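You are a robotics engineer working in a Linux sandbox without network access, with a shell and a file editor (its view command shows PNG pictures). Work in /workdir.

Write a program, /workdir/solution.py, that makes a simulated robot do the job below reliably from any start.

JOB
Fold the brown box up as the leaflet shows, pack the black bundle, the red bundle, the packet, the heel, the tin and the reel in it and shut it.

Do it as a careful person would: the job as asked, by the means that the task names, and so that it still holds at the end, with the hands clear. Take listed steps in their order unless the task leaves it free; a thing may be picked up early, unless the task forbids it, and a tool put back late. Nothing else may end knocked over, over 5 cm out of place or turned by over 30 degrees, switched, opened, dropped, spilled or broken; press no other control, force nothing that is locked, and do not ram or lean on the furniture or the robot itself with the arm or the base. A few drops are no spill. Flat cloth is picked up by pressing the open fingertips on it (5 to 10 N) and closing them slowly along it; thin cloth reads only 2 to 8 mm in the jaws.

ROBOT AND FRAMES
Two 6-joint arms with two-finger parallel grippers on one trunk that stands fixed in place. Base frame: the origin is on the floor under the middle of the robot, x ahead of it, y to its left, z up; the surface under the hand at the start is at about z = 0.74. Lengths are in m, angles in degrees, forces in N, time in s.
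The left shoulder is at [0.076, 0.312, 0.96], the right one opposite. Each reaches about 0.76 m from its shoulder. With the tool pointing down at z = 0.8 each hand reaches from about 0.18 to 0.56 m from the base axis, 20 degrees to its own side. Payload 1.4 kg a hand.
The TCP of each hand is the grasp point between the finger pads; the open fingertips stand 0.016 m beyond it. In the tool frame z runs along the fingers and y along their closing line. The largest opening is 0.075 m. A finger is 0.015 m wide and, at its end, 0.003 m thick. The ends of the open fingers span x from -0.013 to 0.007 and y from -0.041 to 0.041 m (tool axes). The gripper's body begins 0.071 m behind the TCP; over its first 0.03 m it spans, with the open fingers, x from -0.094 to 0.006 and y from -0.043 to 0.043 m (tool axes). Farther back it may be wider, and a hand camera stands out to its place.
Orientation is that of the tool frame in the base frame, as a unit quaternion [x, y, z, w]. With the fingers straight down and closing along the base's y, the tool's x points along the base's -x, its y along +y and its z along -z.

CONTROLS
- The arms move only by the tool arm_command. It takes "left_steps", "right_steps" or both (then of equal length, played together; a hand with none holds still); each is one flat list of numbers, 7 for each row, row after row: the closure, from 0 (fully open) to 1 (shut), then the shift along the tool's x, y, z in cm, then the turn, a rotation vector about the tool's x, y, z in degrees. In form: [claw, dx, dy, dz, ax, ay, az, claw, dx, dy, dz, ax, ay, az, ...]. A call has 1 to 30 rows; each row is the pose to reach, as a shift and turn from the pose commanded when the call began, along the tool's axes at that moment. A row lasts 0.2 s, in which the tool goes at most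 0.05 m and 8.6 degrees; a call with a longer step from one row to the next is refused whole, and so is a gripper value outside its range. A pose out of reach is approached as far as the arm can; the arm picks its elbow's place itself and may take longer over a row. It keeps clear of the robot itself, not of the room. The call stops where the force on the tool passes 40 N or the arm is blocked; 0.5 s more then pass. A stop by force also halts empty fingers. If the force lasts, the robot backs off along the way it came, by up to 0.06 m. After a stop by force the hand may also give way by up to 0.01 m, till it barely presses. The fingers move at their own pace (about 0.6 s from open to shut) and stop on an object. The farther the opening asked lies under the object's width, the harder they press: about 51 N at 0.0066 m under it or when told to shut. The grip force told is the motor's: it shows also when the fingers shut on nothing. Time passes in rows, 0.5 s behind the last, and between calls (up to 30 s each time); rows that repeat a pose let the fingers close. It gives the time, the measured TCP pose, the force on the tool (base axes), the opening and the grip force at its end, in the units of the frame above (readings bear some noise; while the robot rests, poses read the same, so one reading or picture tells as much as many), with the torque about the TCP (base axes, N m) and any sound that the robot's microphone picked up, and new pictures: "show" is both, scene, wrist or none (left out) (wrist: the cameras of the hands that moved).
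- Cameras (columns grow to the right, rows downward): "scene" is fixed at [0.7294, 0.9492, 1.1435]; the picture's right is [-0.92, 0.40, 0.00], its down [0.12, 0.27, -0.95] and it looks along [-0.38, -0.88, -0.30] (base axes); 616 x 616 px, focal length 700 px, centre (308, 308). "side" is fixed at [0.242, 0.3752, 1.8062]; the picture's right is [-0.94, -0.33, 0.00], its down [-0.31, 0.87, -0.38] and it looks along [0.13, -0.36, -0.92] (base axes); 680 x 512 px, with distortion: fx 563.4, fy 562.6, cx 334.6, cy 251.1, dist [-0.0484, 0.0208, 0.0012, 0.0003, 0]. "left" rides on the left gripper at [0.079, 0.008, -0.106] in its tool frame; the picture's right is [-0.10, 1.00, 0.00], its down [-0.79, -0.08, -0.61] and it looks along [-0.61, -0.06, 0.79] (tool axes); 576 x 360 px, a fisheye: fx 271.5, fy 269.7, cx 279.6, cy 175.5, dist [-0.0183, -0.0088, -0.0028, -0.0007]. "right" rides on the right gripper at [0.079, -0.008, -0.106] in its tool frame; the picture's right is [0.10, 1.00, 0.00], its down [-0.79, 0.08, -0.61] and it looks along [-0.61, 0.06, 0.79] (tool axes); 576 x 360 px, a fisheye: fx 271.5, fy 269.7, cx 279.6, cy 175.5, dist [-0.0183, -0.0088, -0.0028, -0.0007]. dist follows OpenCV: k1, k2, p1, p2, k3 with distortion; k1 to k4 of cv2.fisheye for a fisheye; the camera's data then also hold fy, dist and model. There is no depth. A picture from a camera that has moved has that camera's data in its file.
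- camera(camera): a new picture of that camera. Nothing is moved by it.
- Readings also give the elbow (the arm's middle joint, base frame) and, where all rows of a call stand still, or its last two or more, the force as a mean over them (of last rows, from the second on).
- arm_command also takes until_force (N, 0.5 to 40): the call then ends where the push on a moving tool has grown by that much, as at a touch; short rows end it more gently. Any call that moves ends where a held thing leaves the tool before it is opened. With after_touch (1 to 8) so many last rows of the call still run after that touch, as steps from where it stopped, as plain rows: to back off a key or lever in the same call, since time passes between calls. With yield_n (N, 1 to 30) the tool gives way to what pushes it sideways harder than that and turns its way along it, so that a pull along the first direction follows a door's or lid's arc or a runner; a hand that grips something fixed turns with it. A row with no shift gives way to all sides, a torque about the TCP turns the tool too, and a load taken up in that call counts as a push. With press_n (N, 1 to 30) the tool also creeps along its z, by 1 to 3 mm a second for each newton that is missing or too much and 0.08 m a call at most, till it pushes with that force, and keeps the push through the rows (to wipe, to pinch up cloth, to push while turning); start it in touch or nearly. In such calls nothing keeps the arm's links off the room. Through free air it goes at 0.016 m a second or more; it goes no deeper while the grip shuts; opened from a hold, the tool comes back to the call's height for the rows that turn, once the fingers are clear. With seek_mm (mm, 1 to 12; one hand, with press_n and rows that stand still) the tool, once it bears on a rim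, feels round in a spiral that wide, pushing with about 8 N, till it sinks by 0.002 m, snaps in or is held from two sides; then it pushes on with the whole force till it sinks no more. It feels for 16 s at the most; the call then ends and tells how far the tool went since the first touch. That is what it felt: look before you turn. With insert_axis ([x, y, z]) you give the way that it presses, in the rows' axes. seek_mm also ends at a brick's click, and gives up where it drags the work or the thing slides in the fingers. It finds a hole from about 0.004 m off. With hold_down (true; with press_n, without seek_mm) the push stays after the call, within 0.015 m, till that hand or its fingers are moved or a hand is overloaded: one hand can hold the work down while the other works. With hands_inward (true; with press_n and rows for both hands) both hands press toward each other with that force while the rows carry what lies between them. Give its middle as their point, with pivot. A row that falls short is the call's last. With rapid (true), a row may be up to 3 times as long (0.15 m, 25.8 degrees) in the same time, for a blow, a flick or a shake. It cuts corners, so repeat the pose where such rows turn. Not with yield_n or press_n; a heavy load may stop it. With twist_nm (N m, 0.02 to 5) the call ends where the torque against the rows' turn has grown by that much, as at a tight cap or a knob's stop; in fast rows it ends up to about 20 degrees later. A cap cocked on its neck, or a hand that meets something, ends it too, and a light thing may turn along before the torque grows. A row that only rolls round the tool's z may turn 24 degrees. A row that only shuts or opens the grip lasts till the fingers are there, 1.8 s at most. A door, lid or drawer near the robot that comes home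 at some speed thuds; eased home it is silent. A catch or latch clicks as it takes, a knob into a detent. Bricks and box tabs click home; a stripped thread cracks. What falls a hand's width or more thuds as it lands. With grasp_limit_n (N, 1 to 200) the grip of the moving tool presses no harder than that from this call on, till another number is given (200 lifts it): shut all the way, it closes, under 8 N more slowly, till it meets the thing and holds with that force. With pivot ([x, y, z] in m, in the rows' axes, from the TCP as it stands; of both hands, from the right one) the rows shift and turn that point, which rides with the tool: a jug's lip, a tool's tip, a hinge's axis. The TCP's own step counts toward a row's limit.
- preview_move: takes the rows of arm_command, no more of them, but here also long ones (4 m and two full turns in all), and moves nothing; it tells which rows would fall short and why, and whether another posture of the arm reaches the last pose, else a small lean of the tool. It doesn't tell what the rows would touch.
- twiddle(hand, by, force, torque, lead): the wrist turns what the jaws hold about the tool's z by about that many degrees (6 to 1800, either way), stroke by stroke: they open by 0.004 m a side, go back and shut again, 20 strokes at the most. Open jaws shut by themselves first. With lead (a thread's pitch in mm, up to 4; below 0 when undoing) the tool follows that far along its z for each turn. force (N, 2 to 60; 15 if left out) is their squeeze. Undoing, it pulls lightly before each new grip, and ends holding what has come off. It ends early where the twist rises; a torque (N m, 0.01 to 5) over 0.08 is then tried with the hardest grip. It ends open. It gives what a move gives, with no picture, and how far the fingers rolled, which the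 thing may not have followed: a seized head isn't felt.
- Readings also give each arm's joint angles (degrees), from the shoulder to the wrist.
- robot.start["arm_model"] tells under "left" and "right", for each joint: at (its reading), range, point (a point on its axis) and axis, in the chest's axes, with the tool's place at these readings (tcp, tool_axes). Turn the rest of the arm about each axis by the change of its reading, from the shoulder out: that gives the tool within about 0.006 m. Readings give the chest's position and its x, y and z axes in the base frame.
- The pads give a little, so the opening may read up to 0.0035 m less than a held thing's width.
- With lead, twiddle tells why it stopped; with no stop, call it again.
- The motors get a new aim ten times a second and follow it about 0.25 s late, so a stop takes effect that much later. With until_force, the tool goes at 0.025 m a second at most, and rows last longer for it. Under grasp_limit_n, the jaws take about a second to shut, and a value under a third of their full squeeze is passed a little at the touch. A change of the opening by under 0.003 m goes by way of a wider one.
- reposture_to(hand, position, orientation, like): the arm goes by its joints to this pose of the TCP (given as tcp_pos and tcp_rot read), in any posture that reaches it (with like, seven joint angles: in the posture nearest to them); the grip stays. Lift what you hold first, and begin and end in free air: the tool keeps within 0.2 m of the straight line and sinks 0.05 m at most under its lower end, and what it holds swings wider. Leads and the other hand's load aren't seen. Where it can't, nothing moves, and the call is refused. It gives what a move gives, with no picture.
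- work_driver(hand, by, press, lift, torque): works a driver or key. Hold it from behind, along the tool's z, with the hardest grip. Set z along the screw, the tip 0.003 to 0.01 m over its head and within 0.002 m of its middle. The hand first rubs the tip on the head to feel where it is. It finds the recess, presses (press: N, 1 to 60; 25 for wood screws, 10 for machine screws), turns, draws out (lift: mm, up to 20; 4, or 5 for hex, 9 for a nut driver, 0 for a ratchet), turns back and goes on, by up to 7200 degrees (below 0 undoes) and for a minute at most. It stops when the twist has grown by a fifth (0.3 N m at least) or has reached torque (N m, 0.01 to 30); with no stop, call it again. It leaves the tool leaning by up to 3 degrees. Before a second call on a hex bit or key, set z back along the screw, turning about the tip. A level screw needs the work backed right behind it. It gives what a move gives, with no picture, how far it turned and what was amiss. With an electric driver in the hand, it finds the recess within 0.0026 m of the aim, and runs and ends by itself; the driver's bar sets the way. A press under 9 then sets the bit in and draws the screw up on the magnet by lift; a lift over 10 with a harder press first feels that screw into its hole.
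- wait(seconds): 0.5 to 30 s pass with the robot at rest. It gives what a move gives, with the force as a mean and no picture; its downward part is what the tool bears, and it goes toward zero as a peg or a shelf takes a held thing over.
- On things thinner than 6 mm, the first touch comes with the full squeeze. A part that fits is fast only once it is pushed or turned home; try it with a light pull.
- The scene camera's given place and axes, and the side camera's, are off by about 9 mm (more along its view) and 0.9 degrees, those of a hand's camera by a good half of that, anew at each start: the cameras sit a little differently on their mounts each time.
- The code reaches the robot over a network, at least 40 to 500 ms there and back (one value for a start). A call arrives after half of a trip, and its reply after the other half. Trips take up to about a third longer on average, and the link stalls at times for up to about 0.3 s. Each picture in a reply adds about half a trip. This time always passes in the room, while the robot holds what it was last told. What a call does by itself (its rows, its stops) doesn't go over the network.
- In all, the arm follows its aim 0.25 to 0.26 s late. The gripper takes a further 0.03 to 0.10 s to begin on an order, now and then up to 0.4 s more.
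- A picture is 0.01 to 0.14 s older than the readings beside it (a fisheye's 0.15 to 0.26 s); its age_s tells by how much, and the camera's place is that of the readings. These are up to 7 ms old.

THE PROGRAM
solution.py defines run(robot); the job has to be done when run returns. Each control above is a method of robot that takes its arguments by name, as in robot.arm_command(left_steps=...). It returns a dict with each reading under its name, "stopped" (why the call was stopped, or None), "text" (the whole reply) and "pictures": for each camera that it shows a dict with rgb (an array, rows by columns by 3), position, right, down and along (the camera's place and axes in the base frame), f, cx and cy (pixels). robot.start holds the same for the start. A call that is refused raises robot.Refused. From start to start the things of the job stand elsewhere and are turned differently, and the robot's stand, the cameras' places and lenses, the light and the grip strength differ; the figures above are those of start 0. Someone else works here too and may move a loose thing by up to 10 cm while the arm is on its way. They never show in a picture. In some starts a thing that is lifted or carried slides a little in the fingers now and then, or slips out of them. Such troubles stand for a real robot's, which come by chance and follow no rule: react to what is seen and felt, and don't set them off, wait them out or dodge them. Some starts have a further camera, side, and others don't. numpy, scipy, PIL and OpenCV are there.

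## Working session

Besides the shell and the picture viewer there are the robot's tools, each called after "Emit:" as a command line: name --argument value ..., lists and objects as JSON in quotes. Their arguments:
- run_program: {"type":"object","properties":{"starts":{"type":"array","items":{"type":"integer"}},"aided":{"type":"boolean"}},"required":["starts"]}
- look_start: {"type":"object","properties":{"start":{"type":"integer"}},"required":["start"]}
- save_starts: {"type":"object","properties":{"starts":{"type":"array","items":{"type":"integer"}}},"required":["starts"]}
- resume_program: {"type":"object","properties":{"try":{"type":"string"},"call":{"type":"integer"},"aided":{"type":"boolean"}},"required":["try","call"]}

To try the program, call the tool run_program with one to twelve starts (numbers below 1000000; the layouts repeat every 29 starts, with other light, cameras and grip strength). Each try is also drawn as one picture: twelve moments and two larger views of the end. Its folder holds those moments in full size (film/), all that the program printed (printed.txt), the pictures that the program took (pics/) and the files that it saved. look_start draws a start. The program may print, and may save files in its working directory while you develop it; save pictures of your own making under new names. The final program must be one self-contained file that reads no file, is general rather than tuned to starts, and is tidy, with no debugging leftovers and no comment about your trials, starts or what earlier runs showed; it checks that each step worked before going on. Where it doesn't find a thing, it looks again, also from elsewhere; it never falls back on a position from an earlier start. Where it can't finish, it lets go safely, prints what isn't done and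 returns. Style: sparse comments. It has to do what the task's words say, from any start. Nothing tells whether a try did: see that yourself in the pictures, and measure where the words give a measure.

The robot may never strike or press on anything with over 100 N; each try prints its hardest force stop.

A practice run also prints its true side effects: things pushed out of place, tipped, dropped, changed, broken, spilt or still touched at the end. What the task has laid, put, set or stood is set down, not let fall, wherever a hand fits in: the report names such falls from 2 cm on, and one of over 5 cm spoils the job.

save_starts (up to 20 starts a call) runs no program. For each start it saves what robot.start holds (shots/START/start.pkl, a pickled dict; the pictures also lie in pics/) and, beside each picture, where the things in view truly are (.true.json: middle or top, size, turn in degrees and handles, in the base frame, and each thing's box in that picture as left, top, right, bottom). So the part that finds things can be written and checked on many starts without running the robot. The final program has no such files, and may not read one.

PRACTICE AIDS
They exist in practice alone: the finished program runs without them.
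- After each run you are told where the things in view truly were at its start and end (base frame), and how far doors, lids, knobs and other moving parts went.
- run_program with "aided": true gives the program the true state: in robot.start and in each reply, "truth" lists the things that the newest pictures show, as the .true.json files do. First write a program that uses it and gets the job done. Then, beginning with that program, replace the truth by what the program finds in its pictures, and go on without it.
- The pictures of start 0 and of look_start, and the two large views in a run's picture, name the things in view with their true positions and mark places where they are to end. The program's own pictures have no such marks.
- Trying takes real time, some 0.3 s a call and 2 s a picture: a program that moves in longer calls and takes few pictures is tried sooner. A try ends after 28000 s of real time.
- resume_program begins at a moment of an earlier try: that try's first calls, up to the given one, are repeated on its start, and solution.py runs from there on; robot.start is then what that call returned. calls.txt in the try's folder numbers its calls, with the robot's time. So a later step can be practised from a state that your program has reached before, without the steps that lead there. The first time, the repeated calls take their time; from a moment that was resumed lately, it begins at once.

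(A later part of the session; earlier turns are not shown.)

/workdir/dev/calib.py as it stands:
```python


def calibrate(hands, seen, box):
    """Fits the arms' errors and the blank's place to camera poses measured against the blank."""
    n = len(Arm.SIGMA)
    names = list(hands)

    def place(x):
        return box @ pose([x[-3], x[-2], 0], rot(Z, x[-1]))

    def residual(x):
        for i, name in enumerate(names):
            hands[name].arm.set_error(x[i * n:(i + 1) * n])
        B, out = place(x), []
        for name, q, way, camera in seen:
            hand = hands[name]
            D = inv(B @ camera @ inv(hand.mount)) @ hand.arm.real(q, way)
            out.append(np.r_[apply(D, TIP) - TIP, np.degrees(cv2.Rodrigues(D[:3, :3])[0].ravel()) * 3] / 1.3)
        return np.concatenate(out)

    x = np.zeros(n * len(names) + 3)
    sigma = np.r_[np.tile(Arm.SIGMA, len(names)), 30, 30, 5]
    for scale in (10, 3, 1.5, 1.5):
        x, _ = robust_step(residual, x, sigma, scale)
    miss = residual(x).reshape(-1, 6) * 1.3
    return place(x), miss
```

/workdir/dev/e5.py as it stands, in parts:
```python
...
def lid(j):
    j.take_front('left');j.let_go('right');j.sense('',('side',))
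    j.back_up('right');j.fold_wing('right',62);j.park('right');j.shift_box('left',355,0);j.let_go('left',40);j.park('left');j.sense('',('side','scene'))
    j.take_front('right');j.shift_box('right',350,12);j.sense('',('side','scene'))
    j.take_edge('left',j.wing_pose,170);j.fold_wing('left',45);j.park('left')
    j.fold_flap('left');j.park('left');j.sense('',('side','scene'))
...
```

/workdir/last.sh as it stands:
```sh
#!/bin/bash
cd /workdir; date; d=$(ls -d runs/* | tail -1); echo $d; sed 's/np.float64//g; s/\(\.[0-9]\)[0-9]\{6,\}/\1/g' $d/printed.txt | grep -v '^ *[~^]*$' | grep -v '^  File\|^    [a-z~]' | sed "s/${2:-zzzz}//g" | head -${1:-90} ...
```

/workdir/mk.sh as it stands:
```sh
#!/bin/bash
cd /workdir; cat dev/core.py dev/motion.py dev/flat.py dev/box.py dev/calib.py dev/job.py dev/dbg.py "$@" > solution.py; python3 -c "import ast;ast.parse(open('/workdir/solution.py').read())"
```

```bash
cd /workdir && ./last.sh 100 | head -60; for r in 065 066 067; do echo $r; grep -a 'ear \[\|pressed' runs/${r}*/printed.txt | cut -c1-190; done
```

```text
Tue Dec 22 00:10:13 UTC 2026
runs/068_start10
#63  [0.376, -0.006, 0.741] -89.0 0 Lside=76.0 Lfear=-1.0 Lbear=-1.0 Rside=72.2
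 press ((-2.4), 1.3) [-40.3  88.1  32.5] [-1.1 -0.3  1.1]
#71 pressed [0.377, -0.007, 0.741] -89.0 0 Rfear=146.6 Rside=62.6 Lbear=-1.0
#72 right front ear [0.377, -0.007, 0.741] -89.0 0 Rfear=82.1 Lbear=-1.0 Rside=62.7
 press ((-8.3), 1.3) [ 33.1 102.7  30.1] [ 1.3  2.  -0.2]
#78 pressed [0.377, -0.007, 0.741] -89.0 0 Rbear=170.7 Rside=62.2 Lbear=-1.0 Rfear=78.2 Lside=75.9
#79 right back ear [0.377, -0.007, 0.741] -89.0 0 Rbear=105.2 Lbear=-1.0 Rside=62.2 Lside=75.9
   OFF 81 left 31 mm 3.2 deg [27.6 47.2 80.9 27.5 77.8 33.5] [ 0.4 -0.6 -1.8]
#87  [0.377, -0.006, 0.741] -89.0 0 Rbear=92.6 Rside=62.2 Lbear=-1.0 Lside=75.9
 press ((0.8), 1.3) [-45.   83.4  25.1] [ 0.3 -0.9  0. ]
#92 pressed [0.377, -0.006, 0.741] -89.0 0 Lfear=142.2 Lside=70.4 Rbear=92.5
#93 left front ear [0.377, -0.006, 0.741] -89.0 0 Lfear=82.0 Rbear=92.5 Lside=70.4
 press ((-11.7), 1.3) [ 25.5 101.7  15.7] [ 2.4 -1.8 -1. ]
#99 pressed [0.377, -0.006, 0.741] -89.0 0 Lbear=169.3 Lside=72.7 Rbear=92.5 Lfear=75.1 Rside=62.2
#100 left back ear [0.377, -0.006, 0.741] -89.0 0 Lbear=102.3 Rbear=92.5 Lside=72.0 Rside=62.2 Lfear=75.1
   OFF 101 left 28 mm 3.4 deg [29.8 67.  36.9 80.5 86.6 23.9] [-0.1 -0.5 -1.5]
#107  [0.377, -0.006, 0.742] -89.0 0 Rbear=92.5 Rside=62.2 Lbear=91.5 Rfear=78.2 Lside=70.5
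== saved c at call 107
#109 wall [0.377, -0.006, 0.742] -89.0 0 Rside=62.2 Rbear=92.5 Rfear=78.2 Lside=70.5
 wall grip 2.2 [ 25.2 116.   15.7] [  26.  -113.3   14.3]
#111 gripped [0.38, -0.004, 0.742] -90.0 0 Rside=84.3 Rbear=92.5 Rfear=78.0 Lbear=91.2
#112 nose up [0.363, -0.003, 0.825] -89.0 23 Rside=83.9 Rbear=92.0 Rfear=78.0 bwall=6.2 Lside=70.5
#114 strip grip 2.3 [0.359, -0.006, 0.83] -90.0 25 innerwall=8.5 Rside=86.0 walltop=8.1 Rbear=92.0 fwall=3.0 Rfear=78.0 Lfear=74.9 bwall=6.6
#116 front folded [0.348, -0.009, 0.759] -93.0 13 innerwall=5.2 Rside=87.2 walltop=6.5 Rbear=92.0 fwall=90.5 Lfear=91.9 Rfear=90.0 bwall=13.1
#120 front rests [0.353, -0.002, 0.761] -90.0 14 Rside=84.6 Rbear=91.9 innerwall=1.4 walltop=1.4 fwall=45.2 Rfear=81.5 Lfear=75.4 bwall=12.0
#121 under [0.353, -0.002, 0.761] -90.0 14 Rside=84.6 innerwall=1.4 walltop=1.4 Rbear=91.9 fwall=45.0 Rfear=81.5 Lfear=75.4 bwall=12.0
#123 front up [0.353, 0.0, 0.741] -91.0 0 innerwall=3.0 Rside=85.1 walltop=3.5 Rbear=91.9 fwall=76.5 Rfear=87.7 Lfear=84.2 bwall=1.0
#125 pinned [0.357, -0.003, 0.741] -93.0 0 innerwall=2.9 Rside=89.3 walltop=3.4 Rbear=91.9 fwall=75.4 Rfear=88.6 Lfear=83.8 bwall=0.7
#128 front up [0.358, -0.003, 0.741] -93.0 0 Rside=89.4 innerwall=4.4 Rbear=91.9 walltop=5.3 fwall=89.2 Rfear=89.6 Lfear=89.7 bwall=0.7
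#129 aim 20 at 33.0 f 5.0 gap 54 [-58.3  11.5  93.3] [-4.6  1.9  3.1] [0.358, -0.003, 0.741] -93.0 0 Rside=89.4 innerwall=12.3 walltop=15.0 Rbear=91.9 fwall=90.6 Lfear=94.8 Rfear=90.2 bwall=0.7
#130 aim 53.0 at 49.0 f 3.0 gap 54 [-54.6  11.4  78.3] [-4.7  1.9  5.2] [0.358, -0.003, 0.741] -93.0 0 Rside=89.4 innerwall=12.8 walltop=33.7 Rbear=91.9 fwall=90.6 Lfear=100.9 Rfear=90.2 bwall=0.7
#131 aim 69.0 at 68.0 f 3.0 gap 54 [-49.6  12.   67.3] [-4.1  2.2  5.6] [0.358, -0.003, 0.741] -93.0 0 Rside=89.5 walltop=53.9 innerwall=12.7 Rbear=91.9 fwall=90.6 Lfear=109.0 Rfear=90.2 bwall=0.7
#132 aim 88.0 at 95.0 f 3.0 gap 55 [-46.2  12.   53.1] [-2.   0.9  7. ] [0.358, -0.003, 0.741] -93.0 0 walltop=80.4 Rside=89.5 innerwall=11.8 fwall=90.6 Rbear=91.9 Lfear=110.2 Rfear=90.2 Lside=88.3
#133 aim 115.0 at 109.0 f 3.0 gap 51 [-47.    9.9  45.6] [-2.6  3.7 15.3] [0.358, -0.003, 0.741] -93.0 0 walltop=91.0 Rside=89.5 innerwall=12.8 fwall=90.6 Rbear=91.9 Lfear=102.3 Rfear=90.1 Lside=91.6
#134 aim 129.0 at 112.0 f 3.3 gap 43 [-40.5   5.3  42.1] [-1.7  3.3 16.3] [0.358, -0.003, 0.741] -93.0 0 walltop=90.1 innerwall=16.9 Rside=89.5 fwall=90.5 Rbear=91.9 Lfear=101.3 Rfear=90.1 Lside=91.7
#135 aim 132.0 at 130.0 f 5.2 gap 42 [-41.9   4.5  28.7] [ 1.3 -1.1  5.3] [0.358, -0.003, 0.741] -93.0 0 innerwall=32.2 walltop=93.8 fwall=90.2 Rside=89.6 Rbear=91.9 Lfear=90.6 Rfear=89.7 Lside=89.7
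#136 aim 140 at 144.0 f 5.0 gap 36 [-46.   10.8  18.7] [ 1.6 -0.8  4.2] [0.358, -0.003, 0.741] -93.0 0 innerwall=43.6 fwall=90.3 walltop=97.5 Rside=90.0 Rbear=91.9 Lfear=89.8 Rfear=89.8 Lside=90.0
#138 hooked [0.358, -0.003, 0.741] -93.0 0 innerwall=43.6 fwall=90.3 walltop=97.5 Rside=90.0 Rbear=91.9 Lfear=89.8 Rfear=89.8 Lside=90.0
   STOP 140 ['left'] stopped in row 3 (left hand): the held thing left the tool; the commanded pose is now the measured one | []
#140 150 gap 25.3 ((155.0), array([-55.7,  10.5,  18.2])) [-0.9 -0.9  3. ] [0.359, -0.003, 0.741] -93.0 0 innerwall=58.1 fwall=90.0 walltop=96.9 Rside=90.0 Rbear=91.9 Lfear=89.6 Rfear=89.6 Lside=90.0
   STOP 142 ['left'] stopped in row 3 (left hand): the held thing left the tool; the commanded pose is now the measured one | []
#142 165 gap 18.1 ((167.0), array([-63.6,  11.7,  19.8])) [ 0.4  0.1 -1.1] [0.36, -0.002, 0.742] -94.0 0 innerwall=92.6 fwall=88.7 walltop=74.0 Rside=89.9 Rbear=91.9 Lfear=89.5 Rfear=89.5 Lside=88.1
#143 180 gap 9.5 ((180.0), array([-72. ,  11.4,  19.3])) [ 2.1 -1.   7.3] [0.36, -0.003, 0.741] -94.0 0 innerwall=108.9 fwall=89.9 walltop=69.5 Rside=89.8 Rbear=91.9 Lfear=89.9 Rfear=89.6 Lside=88.2
#145 closed 9.0 [-72.1  11.3  20.7] [ 3.2 -5.  -0.1] [0.361, -0.002, 0.742] -94.0 0 innerwall=111.1 fwall=90.0 walltop=68.9 Rside=89.3 Rbear=91.9 Lfear=89.6 Rfear=89.6 Lside=88.3
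#146 wipe 12 gap 9.1 [-76.   12.9  17.5] [ 0.7 -2.3 10.6] 13.4 [0.361, -0.002, 0.741] -94.0 0 innerwall=107.2 fwall=89.8 walltop=73.0 Rside=89.4 Rbear=91.9 Lfear=89.6 Rfear=89.6 Lside=88.4
   SOUND 147 heard: click, click
#147 wipe 18 gap 9.4 [-77.4  13.3  15. ] [ 1.9 -2.2 15.7] 14.6 [0.361, -0.002, 0.741] -94.0 0 innerwall=100.1 fwall=89.6 walltop=80.3 Rside=89.5 Rbear=91.9 Lfear=89.6 Rfear=89.6 Lside=88.7
   STOP 149 ['left'] stopped in row 1 (right hand): the force on the tool passed its limit at 40 N (the readings are from after the stop); the commanded pose is now the measured one | []
#151 open [0.36, -0.002, 0.742] -94.0 0 Rside=89.5 walltop=80.7 innerwall=98.4 fwall=89.5 Rbear=91.9 Lfear=89.6 Rfear=89.6 Lside=88.7
#152 top 3 [-79.8  20.3  51.3] [-1.2  0.1 10.5] [0.36, -0.002, 0.741] -94.0 0 walltop=80.7 Rside=89.4 innerwall=98.4 fwall=89.5 Rbear=91.9 Lfear=89.6 Rfear=89.6 Lside=88.7
#153 top 18 [-83.8  22.   48.9] [-0.3 -0.2 21. ] [0.36, -0.002, 0.741] -94.0 0 walltop=80.7 Rside=89.4 innerwall=98.4 fwall=89.5 Rbear=91.9 Lfear=89.6 Rfear=89.6 Lside=88.7
#154 rolled [0.36, -0.002, 0.741] -94.0 0 Rside=89.5 walltop=80.7 Rbear=91.9 innerwall=98.4 fwall=89.5 Lfear=89.6 Rfear=89.6 bwall=0.7
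#157  [0.36, -0.002, 0.741] -94.0 0 Rside=89.5 walltop=80.7 Rbear=91.9 innerwall=98.4 fwall=89.5 Lfear=89.6 Rfear=89.6 bwall=0.7
== saved e at call 157
#159 front grip 8.8 [0.36, -0.002, 0.741] -94.0 0 Lfear=89.6 Rside=89.4 Rbear=91.9 Lside=88.8 innerwall=99.5 fwall=90.0 walltop=81.0 Rfear=89.6
#159  [0.36, -0.002, 0.741] -94.0 0 Lfear=89.6 Rside=89.4 Rbear=91.9 Lside=88.8 innerwall=99.5 fwall=90.0 walltop=81.0 Rfear=89.6
#163  [0.359, -0.003, 0.742] -95.0 0 Lfear=89.6 Rside=89.4 Lside=88.8 innerwall=99.5 fwall=90.0 walltop=81.0 Rbear=91.9 Rfear=89.6
   OFF 164 left 15 mm 10.3 deg [ 24.1  22.3 140.6  -0.8  43.7 -96.9] [-3.2  2.  14.5]
065
#71 pressed [0.377, -0.007, 0.741] -90.0 0 Rfear=146.4 Rside=62.8 Lbear=-1.0
#72 right front ear [0.377, -0.007, 0.741] -90.0 0 Rfear=81.7 Lbear=-1.0 Rside=63.0
#78 pressed [0.377, -0.007, 0.741] -90.0 0 Rbear=172.0 Rside=61.9 Lbear=-1.0 Rfear=78.6 Lside=75.9
#79 right back ear [0.377, -0.007, 0.741] -90.0 0 Rbear=108.1 Lbear=-1.0 Rside=61.9 Lside=75.9
#92 pressed [0.377, -0.007, 0.741] -89.0 0 Lfear=142.5 Lside=70.7 Rbear=93.1
#93 left front ear [0.377, -0.007, 0.741] -89.0 0 Lfear=83.3 Rbear=93.1 Lside=70.7
#99 pressed [0.377, -0.007, 0.741] -89.0 0 Lbear=161.0 Lside=72.6 Rbear=93.0 Lfear=75.8 Rside=61.9
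#100 left back ear [0.377, -0.007, 0.741] -89.0 0 Lbear=94.6 Rbear=93.0 Lside=71.5 Rside=61.9 Lfear=75.8
066
#71 pressed [0.376, -0.006, 0.741] -89.0 0 Rfear=147.8 Rside=62.3 Lbear=-1.0
#72 right front ear [0.376, -0.006, 0.741] -89.0 0 Rfear=82.3 Lbear=-1.0 Rside=62.3
#78 pressed [0.376, -0.006, 0.741] -89.0 0 Rbear=171.4 Rside=61.9 Lbear=-1.0 Rfear=79.1 Lside=75.9
#79 right back ear [0.376, -0.006, 0.741] -89.0 0 Rbear=106.3 Lbear=-1.0 Rside=61.9 Lside=75.9
#92 pressed [0.376, -0.006, 0.741] -89.0 0 Lfear=142.6 Lside=70.1 Rbear=92.7
#93 left front ear [0.376, -0.006, 0.741] -89.0 0 Lfear=82.0 Rbear=92.7 Lside=70.2
#99 pressed [0.376, -0.006, 0.741] -89.0 0 Lbear=162.2 Lside=72.9 Rbear=92.6 Lfear=74.7 Rside=61.9
#100 left back ear [0.376, -0.006, 0.741] -89.0 0 Lbear=91.8 Rbear=92.6 Lside=71.9 Rside=61.9 Lfear=74.7
067
#71 pressed [0.376, -0.006, 0.741] -89.0 0 Rfear=148.2 Rside=62.4 Lbear=-1.0
#72 right front ear [0.376, -0.006, 0.741] -89.0 0 Rfear=82.4 Lbear=-1.0 Rside=62.5
#78 pressed [0.376, -0.006, 0.741] -89.0 0 Rbear=166.5 Rside=62.4 Lbear=-1.0 Rfear=79.4 Lside=75.9
#79 right back ear [0.376, -0.006, 0.741] -89.0 0 Rbear=104.2 Lbear=-1.0 Rside=62.4 Lside=75.9
#92 pressed [0.376, -0.006, 0.741] -89.0 0 Lfear=142.0 Lside=70.6 Rbear=91.4
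#93 left front ear [0.376, -0.006, 0.741] -89.0 0 Lfear=82.7 Rbear=91.4 Lside=70.6
#99 pressed [0.376, -0.006, 0.741] -89.0 0 Lbear=168.6 Lside=72.7 Rbear=91.3 Lfear=75.7 Rside=62.3
#100 left back ear [0.376, -0.006, 0.741] -89.0 0 Lbear=96.6 Rbear=91.3 Lside=71.2 Rside=62.3 Lfear=75.7
```

```bash
cd /workdir && ./last.sh 100 | sed -n '60,72p'; for r in 065 066 067; do echo $r; sed -n '/saved e/,/wing back/p' runs/${r}*/printed.txt | grep -a '^#\|off' | sed 's/ \(Lfear\|Rfear\|innerwall\|walltop\|fwall\)=[0-9.]*//g' | cut -c1-170; done; ls runs/068_start10/pics | sed -n 60,100p | tr '\n' ' '
```

```text
   OFF 164 left 15 mm 10.3 deg [ 24.1  22.3 140.6  -0.8  43.7 -96.9] [-3.2  2.  14.5]
   OFF 165 left 15 mm 9.6 deg [ 23.9  22.4 140.6  -0.7  43.4 -97.8] [-0.7  2.2 13.2]
#168 before edge back~0 lid~-2 [0.348, -0.034, 0.778] -123.0 27 Lfear=89.7 Lside=88.5 innerwall=101.2 fwall=89.6 walltop=79.2 Rlwing=1.4 Lbear=90.7 Rfear=89.6
#169 edge grip 1.8 [0.346, -0.034, 0.778] -124.0 27 Lfear=89.6 Rlwing=27.1 Lside=88.5 innerwall=101.2 walltop=79.2 fwall=89.6 lflap=1.1 lid=-2.1
#171  back~20 lid~69 [0.343, -0.038, 0.756] -119.0 7 Lfear=90.0 Rlwing=24.5 Lside=88.7 innerwall=101.7 walltop=78.8 fwall=90.5 Rbear=79.6 lflap=1.1
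      left off [-0.5 -4.6  1.1] [-3.  -3.6 -5.1] F [-0.6  5.6 11.5] push [  2.5  -0.9 -13.2]
      right off [  7.2 -21.6  -2.2] [-4.5 -2.2 -2.7] F [ 6.5 -5.6 -1.5] push [-4.9  1.8 -1.7]
#173 (400, 20, -30, 45, 52, 166) [0.391, -0.032, 0.745] -65.0 2 Lfear=90.0 Rlwing=160.6 lflap=-10.2 Lside=88.7 lid=68.2 innerwall=103.1 walltop=77.2 fwall=90.5
#174  back~32 [0.391, -0.032, 0.745] -65.0 2 Lfear=90.0 Rlwing=160.6 lflap=-10.2 Lside=88.7 lid=68.2 innerwall=103.1 walltop=77.2 fwall=90.5
      left off [-2.1  1.4  1.2] [ 1.4 -1.3 -3.3] F [-2.   3.5  7.7] push [ 0.  0. -4.]
      right off [ 0.  -1.9 -5.9] [-2.2  1.1  1.3] F [ 1.7 -4.3 -1.8] push [0. 0. 0.]
#175 (360, 0, -5, 40, 32, 90) [0.35, -0.005, 0.744] -88.0 1 Lfear=90.0 Rlwing=87.4 Lside=88.7 innerwall=103.3 walltop=77.1 fwall=90.5 lflap=-1.1 lid=50.3
   OFF 176 right 24 mm 3.7 deg [ 27.9  23.4 100.1  20.2 103.8  19.7] [-0.3  0.5 -1.3]
065
#159 front grip 8.9 [0.361, -0.002, 0.741] -93.0 0 Rside=89.6 Rbear=92.4 Lside=88.9
#159  [0.361, -0.002, 0.741] -93.0 0 Rside=89.6 Rbear=92.4 Lside=88.9
#163  [0.363, -0.005, 0.742] -94.0 0 Rside=89.6 Lside=88.9 Rbear=92.4
#169 before edge back~-1 lid~-1 [0.358, -0.037, 0.782] -123.0 29 Lside=88.6 Rlwing=1.4 Lbear=88.1
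#170 edge grip 2.1 [0.357, -0.037, 0.782] -123.0 29 Rlwing=28.0 Lside=88.6 lflap=1.1 lid=-1.9
#172  back~90 [0.371, -0.033, 0.748] -114.0 4 Rlwing=25.5 Lside=88.8 lflap=1.1 lid=0.5
      left off [19.  -2.   0.1] [ 0.1 -6.3 -2.4] F [ 0.8  1.6 11.1] push [  2.5  -0.9 -13.2]
      right off [ 3.2 -5.6  6.3] [-1.3 -2.6  0.4] F [ 4.6 -3.   1.2] push [-4.9  1.8 -1.7]
#175 (400, 20, -30, 45, 52, 166) [0.403, -0.027, 0.742] -64.0 0 Rlwing=160.6 lflap=-11.0 lid=32.3 Lside=88.8
#176  back~61 [0.403, -0.027, 0.742] -64.0 0 Rlwing=160.6 lflap=-11.0 lid=32.3 Lside=88.8
      left off [7.5 1.3 0.7] [ 1.1 -2.2 -1.7] F [-0.4  6.1 10. ] push [ 0.  0. -4.]
      right off [-3.  -2.2  7.4] [-2.8  1.1  1.8] F [-0.6 -5.   1.7] push [0. 0. 0.]
#177 (360, 0, -5, 40, 32, 90) [0.365, -0.002, 0.742] -86.0 0 Rlwing=90.4 Lside=88.8 lflap=-1.1 lid=25.5
#182 wing back~35 [0.363, -0.001, 0.742] -86.0 0 Lside=88.8 Rlwing=87.8 Lbear=88.8 lid=14.7
066
#160 front grip 8.9 [0.359, -0.003, 0.741] -92.0 0 Rside=90.1 Rbear=92.0 Lside=88.8
#160  [0.359, -0.003, 0.741] -92.0 0 Rside=90.1 Rbear=92.0 Lside=88.8
#164  [0.359, -0.004, 0.742] -93.0 0 Rside=90.1 Lside=88.9 Rbear=92.0
#170 before edge back~-0 lid~-1 [0.356, -0.036, 0.784] -122.0 29 Lside=88.9 Rlwing=1.3 Lbear=88.7
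#171 edge grip 2.1 [0.354, -0.037, 0.785] -122.0 29 Rlwing=27.9 Lside=88.9 lflap=1.1 lid=-1.6
#173  back~93 [0.36, -0.031, 0.745] -113.0 3 Rlwing=26.1 Lside=88.9 lflap=1.1
      left off [ 4.6 -2.3 -0. ] [-1.3 -2.7 -2.3] F [0.4 1.4 9. ] push [  2.5  -0.9 -13.2]
      right off [-1.1 -5.  -0.1] [-1.4 -0.3  0.2] F [ 3.6 -3.7  1.5] push [-4.9  1.8 -1.7]
#175 (400, 20, -30, 45, 52, 166) [0.397, -0.026, 0.742] -64.0 0 Rlwing=160.2 lflap=-11.2 lid=40.7 Lside=88.8
#176  back~53 [0.397, -0.026, 0.742] -64.0 0 Rlwing=160.2 lflap=-11.2 lid=40.7 Lside=88.8
      left off [1.1 2.5 0.2] [ 1.1 -1.1 -2.1] F [-1.6  6.6  7.7] push [ 0.  0. -4.]
      right off [-1.8 -0.1  2.3] [-2.2  1.9  2.1] F [ 0.  -5.6  0.8] push [0. 0. 0.]
#177 (360, 0, -5, 40, 32, 90) [0.359, -0.002, 0.742] -86.0 0 Rlwing=89.6 Lside=88.8 lflap=-1.1 lid=29.5
#182 wing back~36 lid~22 [0.358, -0.001, 0.741] -87.0 0 Lside=88.8 Rlwing=84.7 Lbear=89.3 lflap=-1.1
067
#157 front grip 8.5 [0.36, -0.002, 0.742] -93.0 0 Rside=89.4 Rbear=90.8 Lside=88.8
#157  [0.36, -0.002, 0.742] -93.0 0 Rside=89.4 Rbear=90.8 Lside=88.8
#161  [0.36, -0.002, 0.742] -93.0 0 Rside=89.4 Lside=88.8 Rbear=90.8
#167 before edge back~-1 lid~-2 [0.356, -0.033, 0.782] -122.0 29 Lside=88.7 Rlwing=1.3 Lbear=90.2
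#168 edge grip 1.9 [0.354, -0.034, 0.782] -122.0 29 Rlwing=27.5 Lside=88.7 lflap=1.1 lid=-2.4
#170  back~93 [0.359, -0.029, 0.745] -113.0 3 Rlwing=26.5 Lside=88.8 lflap=1.1
      left off [ 4.  -1.2  0.5] [-1.3 -2.8 -2.1] F [1.2 1.8 9.3] push [  2.5  -0.9 -13.2]
      right off [-1.9 -3.6  1.3] [-1.3 -0.5  0.4] F [ 3.7 -4.3  0.9] push [-4.9  1.8 -1.7]
#173 (400, 20, -30, 45, 52, 166) [0.396, -0.026, 0.742] -64.0 0 Rlwing=160.3 lflap=-11.5 Lside=88.8 lid=39.6
#174  back~54 [0.396, -0.026, 0.742] -64.0 0 Rlwing=160.3 lflap=-11.5 Lside=88.8 lid=39.6
      left off [1.9 1.5 1.8] [ 1.  -1.4 -2.2] F [0.  5.5 9.3] push [ 0.  0. -4.]
      right off [-4.6 -0.3  4.8] [-2.3  1.5  1.9] F [-0.4 -5.3  0.5] push [0. 0. 0.]
#175 (360, 0, -5, 40, 32, 90) [0.36, 0.0, 0.742] -86.0 0 Rlwing=89.3 Lside=88.8 lflap=-1.1 lid=30.4
#180 wing back~38 lid~21 [0.358, 0.0, 0.742] -86.0 0 Lside=88.8 Rlwing=87.8 Lbear=90.2 lflap=-1.1
220_side.png 221_scene.json 221_scene.png 225_side.json 225_side.png 226_scene.json 226_scene.png 
```

```bash
cd /workdir && sed -i "s/j.take_front('left');j.let_go('right');j.sense('',('side',))/j.take_front('left');j.let_go('right');j.park('right');j.sense('',('side',))/" dev/e5.py && ./mk.sh dev/e5.py
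```

```text
(no output)
```

Emit:
resume_program --try "030_start10" --call 59 --aided true

```text
start 10: the program ran to its end; ended at 520 s after 283 calls; force stops 0; side effects: none; picture: runs/069_start10/film.png
truly, at the start (base frame, m): brown box middle [0.392, 0.04, 0.741], turned -90.0 degrees; black bundle middle [0.257, 0.29, 0.75], turned 21.0 degrees; brown box inside top [0.393, 0.04, 0.743], turned -90.0 degrees; red bundle middle [0.434, -0.251, 0.75], turned -116.0 degrees; packet middle [0.478, 0.25, 0.751], turned 163.0 degrees; heel middle [0.68, -0.226, 0.751], turned 73.0 degrees; tin middle [0.585, -0.205, 0.75], turned -2.0 degrees; reel middle [0.565, 0.24, 0.755], turned 147.0 degrees; yellow duster middle [0.373, -0.577, 0.74]; pink sock middle [0.64, -0.682, 0.743]; brown box left front ear middle [0.287, 0.172, 0.741], turned to -0.0 degrees (shut 90.0, open 0.0); brown box left side middle [0.392, 0.171, 0.741], turned to 0.0 degrees (shut 90.0, open 0.0)
truly, at the end (base frame, m): brown box middle [0.394, -0.044, 0.741], turned -61.0 degrees; black bundle middle [0.257, 0.29, 0.75], turned 21.0 degrees; brown box inside top [0.396, -0.043, 0.743], turned -61.0 degrees; red bundle middle [0.434, -0.251, 0.75], turned -116.0 degrees; packet middle [0.478, 0.25, 0.751], turned 163.0 degrees; heel middle [0.68, -0.226, 0.751], turned 73.0 degrees; tin middle [0.585, -0.205, 0.75], turned -2.0 degrees; reel middle [0.565, 0.24, 0.755], turned 147.0 degrees; brown box left lid wing middle [0.411, 0.082, 0.849], turned to 87.5 degrees (shut 90.0, open 0.0); brown box wall top middle [0.328, -0.08, 0.791], turned to 84.8 degrees (shut 90.0, open 0.0); brown box front wall middle [0.325, -0.082, 0.766], turned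 to 89.4 degrees (shut 90.0, open 0.0); brown box inner wall middle [0.331, -0.079, 0.767], turned to 94.3 degrees (shut 90.0, open 0.0); brown box right side middle [0.445, -0.138, 0.766], turned to 89.3 degrees (shut 90.0, open 0.0); brown box left side middle [0.343, 0.05, 0.766], turned to 89.2 degrees (shut 90.0, open 0.0); brown box left back ear middle [0.424, 0.062, 0.766], turned to 88.3 degrees (shut 90.0, open 0.0); brown box right lid wing middle [0.509, -0.099, 0.85], turned to 87.2 degrees (shut 90.0, open 0.0)
truly, parts that move: brown box left front ear turns from 90 (shut) to 0 (open) degrees: -0 at the start, -1 to 143.8 on the way, 89.6 at the end; brown box left side turns from 90 (shut) to 0 (open) degrees: 0 at the start, 0 to 91.7 on the way, 89.2 at the end; brown box front wall turns from 90 (shut) to 0 (open) degrees: 0 at the start, -0.2 to 90.6 on the way, 89.4 at the end; brown box back wall turns from 90 (shut) to 0 (open) degrees: 0 at the start, 0 to 90.5 on the way, 85.1 at the end; brown box wall top turns from 90 (shut) to 0 (open) degrees: -0 at the start, -0 to 96.2 on the way, 84.8 at the end; brown box left back ear turns from 90 (shut) to 0 (open) degrees: -1 at the start, -1 to 169 on the way, 88.3 at the end; brown box right side turns from 90 (shut) to 0 (open) degrees: 72.2 at the start, 59.7 to 90.2 on the way, 89.3 at the end; brown box inner wall turns from 90 (shut) to 0 (open) degrees: -0 at the start, -0 to 104.9 on the way, 94.3 at the end
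 at [-65.6 -40.1  59.4]
76
#298  [0.401, -0.027, 0.741] -58.0 0 walltop=84.8 lflap=82.6 Llwing=87.6 lid=67.6 innerwall=94.3 fwall=89.4 Lbear=89.7 Lside=88.9 bwall=85.2
     l load 6.3 short 13.7 at [29.9 52.9 78.2] | r load 2.1 short 3.2 at [-66.2 -39.5  59.1]
79
#301  [0.401, -0.027, 0.741] -58.0 0 walltop=84.8 lflap=80.1 Llwing=87.6 lid=69.1 innerwall=94.3 fwall=89.4 Lbear=89.1 Lside=88.9 bwall=84.3
     l load 8.6 short 14.6 at [29.9 52.5 76.4] | r load 2.5 short 6.6 at [-69.6 -38.5  57.2]
82
#304  [0.402, -0.027, 0.741] -58.0 0 walltop=84.8 lflap=75.7 Llwing=87.6 lid=70.2 innerwall=94.3 fwall=89.4 Lbear=89.1 Lside=88.9 bwall=84.4
     l load 11.2 short -7.8 at [19.7 57.6 53.2] | r load 0.0 short 7.4 at [-102.4  -38.2   75.5]
#309  back~91 [0.401, -0.024, 0.741] -57.0 0 lflap=-37.7 Llwing=87.7 lid=89.2 walltop=84.8 Lbear=90.7 Lside=89.1 Lfear=89.6 fwall=89.4 innerwall=94.3
     r load 0.8 short -3.5 at [-55.4  59.   71.5]
#313  [0.4, -0.024, 0.741] -57.0 0 Llwing=87.7 lid=89.0 lflap=-17.9 walltop=84.8 Lbear=90.4 Lside=89.1 innerwall=94.3 fwall=89.4 bwall=90.1
     r load 0.0 short -2.3 at [-53.   58.1  59.7]
#316  [0.4, -0.024, 0.741] -57.0 0 walltop=84.8 Llwing=87.7 lid=89.0 lflap=-17.7 Lbear=90.4 Lside=89.1 innerwall=94.3 fwall=89.4 bwall=90.1
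     r load 0.0 short -0.0 at [-52.4  58.2  52. ]
#319  [0.4, -0.024, 0.741] -57.0 0 walltop=84.8 lflap=-17.7 Llwing=87.7 lid=89.0 Lbear=90.3 Lside=89.1 innerwall=94.3 fwall=89.4 bwall=90.1
     r load 0.0 short 2.1 at [-51.6  57.5  52.1]
#322  [0.4, -0.024, 0.741] -57.0 0 walltop=84.8 lflap=-17.7 Llwing=87.7 lid=89.2 Lbear=90.1 Lside=89.1 innerwall=94.3 fwall=89.4 bwall=89.9
     r load 0.6 short 3.7 at [-51.6  58.2  51.7]
#325  [0.4, -0.024, 0.741] -57.0 0 walltop=84.8 lflap=-17.7 Llwing=87.7 lid=89.5 Lbear=89.7 Lside=89.1 innerwall=94.3 fwall=89.4 bwall=89.6
     r load 1.7 short 4.4 at [-51.9  57.5  50.4]
#328  back~89 [0.4, -0.024, 0.741] -57.0 0 walltop=84.8 lflap=-22.8 Llwing=87.7 lid=90.1 Lbear=89.5 innerwall=94.3 Lside=89.1 fwall=89.4 Rside=89.4
#334 L off [0.4, -0.024, 0.741] -57.0 0 walltop=84.8 lflap=-23.9 innerwall=94.3 fwall=89.4 lid=91.8 Rside=89.3 Lfear=89.6 bwall=87.8 Llwing=87.7
#338 end [0.399, -0.026, 0.741] -58.0 0 lflap=-7.5 walltop=84.8 lid=73.4 innerwall=94.3 fwall=89.4 Rside=89.3 Lfear=89.6 bwall=85.1 Llwing=87.6
#342 end back~49 lid~55 back~50 lid~53 [0.394, -0.044, 0.741] -61.0 0 Llwing=87.5 walltop=84.8 fwall=89.4 innerwall=94.3 Rside=89.3 Lside=89.2 Lbear=88.3 Rlwing=87.2 Lfear=89.6
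```

```bash
cd /workdir && ./last.sh 400 ' \(Lfear\|Rfear\|Rbear\|Lbear\|Rside\|Lside\|innerwall\|walltop\|fwall\|Llwing\|Rlwing\)=[0-9.]*' | sed -n '/saved h/,$p' | head -70; tail -5 runs/069*/calls.txt; ls runs/069*/pics | grep png | tail -60 | tr '\n' ' '
```

```text
== saved h at call 228
#234  [0.4, -0.007, 0.741] -62.0 0 bwall=26.7
#237 behind [0.4, -0.007, 0.741] -62.0 0 lid=20.3 lflap=70.2
     l load 0.5 short -0.4 at [175.5  70.   84.4] | r load 0.0 short 3.6 at [-87.6 -41.8  32.8]
     l load 0.4 short 0.6 at [156.9  66.   97.4] | r load 0.4 short 0.5 at [-84.5 -38.7  33.7]
   OFF 240 right 22 mm 3.7 deg [ 54.8  20.4 137.   -7.7  89.6 -63. ] [-0.4  0.3 -1.2]
     l load 0.5 short -0.1 at [131.7  64.6 106.5] | r load 0.4 short -0.7 at [-83.3 -41.8  35.5]
     l load 0.5 short 1.8 at [115.8  59.4 110.2] | r load 0.4 short 1.4 at [-85.4 -38.5  34.2]
[60.  25.9  0. ]
#243  back~55 [0.4, -0.019, 0.741] -63.0 0 lid=27.1 lflap=70.2
     l load 0.7 short 1.5 at [ 99.   55.2 113. ] | r load 0.5 short 1.6 at [-85.6 -39.1  34.6]
     l load 0.9 short -0.9 at [ 80.6  52.5 111.9] | r load 0.7 short 0.5 at [-84.5 -39.2  35.4]
     l load 0.8 short 2.4 at [ 67.4  52.1 111.9] | r load 0.7 short 0.8 at [-84.8 -39.1  34.6]
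     l load 1.1 short 2.4 at [ 51.   54.1 108.3] | r load 0.8 short 0.8 at [-84.8 -40.8  35. ]
[90. 33.  0.]
#249  back~85 [0.401, -0.017, 0.741] -62.0 0 lid=36.5 lflap=70.2
     l load 1.3 short 0.7 at [ 43.5  53.  105.1] | r load 0.9 short -1.3 at [-82.7 -41.   36.9]
     l load 1.4 short -0.1 at [ 37.   54.3 101.6] | r load 0.8 short -0.4 at [-83.6 -40.3  34.4]
     l load 1.4 short 2.6 at [35.  52.6 98.7] | r load 0.7 short 2.2 at [-86.2 -39.5  34.2]
     l load 1.7 short 1.9 at [31.3 54.8 93.2] | r load 1.0 short 1.6 at [-85.6 -38.4  34.7]
[93.  50.   0.5]
#255  back~90 [0.4, -0.017, 0.741] -61.0 0 lid=48.6 lflap=70.1
     l load 2.0 short 3.8 at [29.6 54.  92.1] | r load 1.1 short 2.4 at [-86.4 -38.4  32.3]
     l load 2.5 short 2.0 at [26.2 54.3 87.8] | r load 1.4 short 1.4 at [-85.4 -40.1  33.3]
     l load 2.8 short -0.1 at [23.4 54.7 82.7] | r load 1.5 short -0.1 at [-83.9 -39.7  35.4]
     l load 2.8 short 2.4 at [22.9 54.9 81.5] | r load 1.5 short 0.2 at [-84.2 -39.6  35.3]
[94. 62.  1.]
#261  back~90 [0.401, -0.015, 0.741] -60.0 0 lid=63.6 lflap=70.1
#263  back~90 [0.401, -0.015, 0.741] -60.0 0 lid=63.6 lflap=70.1
box moved [0. 0. 0.]
     l load 3.2 short -7.5 at [18.8 60.3 75.4] | r load 0.0 short -0.8 at [-99.2 -40.5  47.3]
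     l load 2.0 short -5.4 at [20.8 60.5 76.9] | r load 0.0 short -0.6 at [-99.4 -41.7  66.4]
#267  back~91 [0.399, -0.021, 0.741] -59.0 0 lflap=70.1 lid=68.5
#269  back~91 [0.399, -0.021, 0.741] -59.0 0 lflap=70.1 lid=68.5
     l load 1.1 short -0.1 at [28.5 58.1 79. ] | r load 0.0 short 3.2 at [-91.2 -39.7  58.1]
#274  [0.4, -0.024, 0.741] -59.0 0 lflap=70.1 lid=64.8 bwall=90.4
     l load 1.1 short 0.1 at [27.9 56.4 79.6] | r load 0.3 short -1.3 at [-78.7 -42.6  61. ]
#277  [0.399, -0.025, 0.741] -59.0 0 lflap=70.0 lid=63.8 bwall=90.5
     l load 1.1 short 0.1 at [27.9 56.4 79.6] | r load 0.2 short 3.1 at [-75.1 -43.   57.7]
#280  [0.399, -0.025, 0.741] -59.0 0 lflap=73.8 lid=63.7 bwall=90.5
     l load 1.1 short 2.0 at [28.8 54.8 81.3] | r load 0.5 short 4.4 at [-70.4 -41.2  58.4]
#283  [0.4, -0.026, 0.741] -58.0 0 lflap=79.7 lid=63.1 bwall=89.7
     l load 1.4 short 2.7 at [28.6 54.5 82.1] | r load 1.0 short 2.7 at [-64.7 -40.5  58.3]
#286  [0.4, -0.026, 0.741] -58.0 0 lflap=87.5 lid=61.9 bwall=89.7
     l load 1.8 short 2.7 at [28.6 54.5 82.1] | r load 1.2 short 2.3 at [-64.3 -41.   59.4]
#289  [0.4, -0.026, 0.741] -58.0 0 lflap=87.9 lid=61.6 bwall=89.7
     l load 2.2 short 5.6 at [28.6 54.3 80.6] | r load 1.5 short 2.3 at [-65.3 -40.9  59.1]
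69
#292  [0.4, -0.027, 0.741] -58.0 0 lflap=87.4 lid=64.1 bwall=88.0
     l load 3.1 short 8.5 at [28.3 54.5 79.3] | r load 1.7 short 1.6 at [-64.6 -39.8  59.8]
73
#295  [0.4, -0.027, 0.741] -58.0 0 lflap=86.2 lid=65.0 bwall=87.2
     l load 4.4 short 11.2 at [29.3 53.8 78.7] | r load 1.9 short 2.6 at [-65.6 -40.1  59.4]
76
#298  [0.401, -0.027, 0.741] -58.0 0 lflap=82.6 lid=67.6 bwall=85.2
     l load 6.3 short 13.7 at [29.9 52.9 78.2] | r load 2.1 short 3.2 at [-66.2 -39.5  59.1]
79
#301  [0.401, -0.027, 0.741] -58.0 0 lflap=80.1 lid=69.1 bwall=84.3
     l load 8.6 short 14.6 at [29.9 52.5 76.4] | r load 2.5 short 6.6 at [-69.6 -38.5  57.2]
82
#304  [0.402, -0.027, 0.741] -58.0 0 lflap=75.7 lid=70.2 bwall=84.4
     l load 11.2 short -7.8 at [19.7 57.6 53.2] | r load 0.0 short 7.4 at [-102.4  -38.2   75.5]
#309  back~91 [0.401, -0.024, 0.741] -57.0 0 lflap=-37.7 lid=89.2
     r load 0.8 short -3.5 at [-55.4  59.   71.5]
#313  [0.4, -0.024, 0.741] -57.0 0 lid=89.0 lflap=-17.9 bwall=90.1
     r load 0.0 short -2.3 at [-53.   58.1  59.7]
#316  [0.4, -0.024, 0.741] -57.0 0 lid=89.0 lflap=-17.7 bwall=90.1
     r load 0.0 short -0.0 at [-52.4  58.2  52. ]
#319  [0.4, -0.024, 0.741] -57.0 0 lflap=-17.7 lid=89.0 bwall=90.1
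     r load 0.0 short 2.1 at [-51.6  57.5  52.1]
338 493.5 s camera
339 498.8 s arm_command
340 519.4 s wait
341 519.4 s camera
342 519.8 s camera
276_side.png 281_scene.png 282_side.png 287_scene.png 288_side.png 293_scene.png 294_side.png 295_scene.png 296_side.png 299_scene.png 300_side.png 301_scene.png 302_side.png 303_left.png 304_right.png 306_scene.png 307_side.png 309_scene.png 310_side.png 312_scene.png 313_side.png 315_scene.png 316_side.png 318_scene.png 319_side.png 321_scene.png 322_side.png 324_scene.png 325_side.png 327_scene.png 328_side.png 330_scene.png 331_side.png 333_scene.png 334_side.png 336_scene.png 337_side.png 338_left.png 339_right.png 341_scene.png 342_side.png 345_scene.png 346_side.png 348_scene.png 349_side.png 351_scene.png 352_side.png 354_scene.png 355_side.png 357_scene.png 358_side.png 360_scene.png 361_side.png 366_scene.png 367_side.png 369_scene.png 370_side.png 371_right.png 375_scene.png 376_side.png 
```

View /workdir/runs/069_start10/film.png

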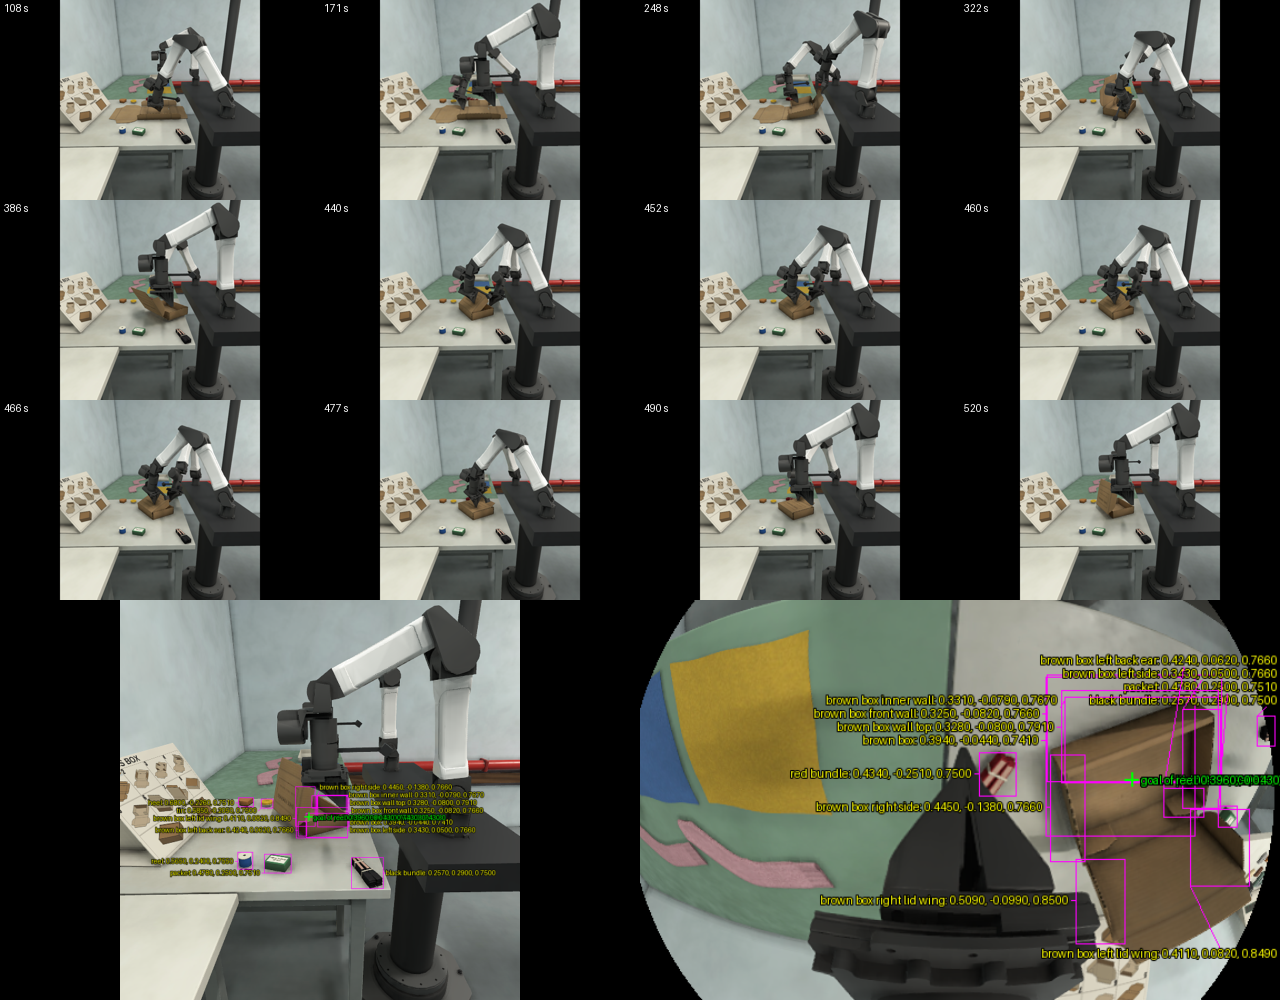

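```bash
cd /workdir && python3 - <<'E'
import cv2,numpy as np
r='runs/069_start10/pics/'
a=[cv2.resize(cv2.imread(r+n)[250:420,170:420],None,fx=2.3,fy=2.3,interpolation=cv2.INTER_CUBIC) for n in ('318_scene.png','333_scene.png')]
b=[cv2.imread(r+n)[:, :575] for n in ('304_right.png','339_right.png')]
print([x.shape for x in a+b])
cv2.imwrite('/tmp/a.png',np.vstack([np.hstack(a),np.hstack(b)]))
E
```

```text
[(391, 575, 3), (391, 575, 3), (360, 575, 3), (360, 575, 3)]
```

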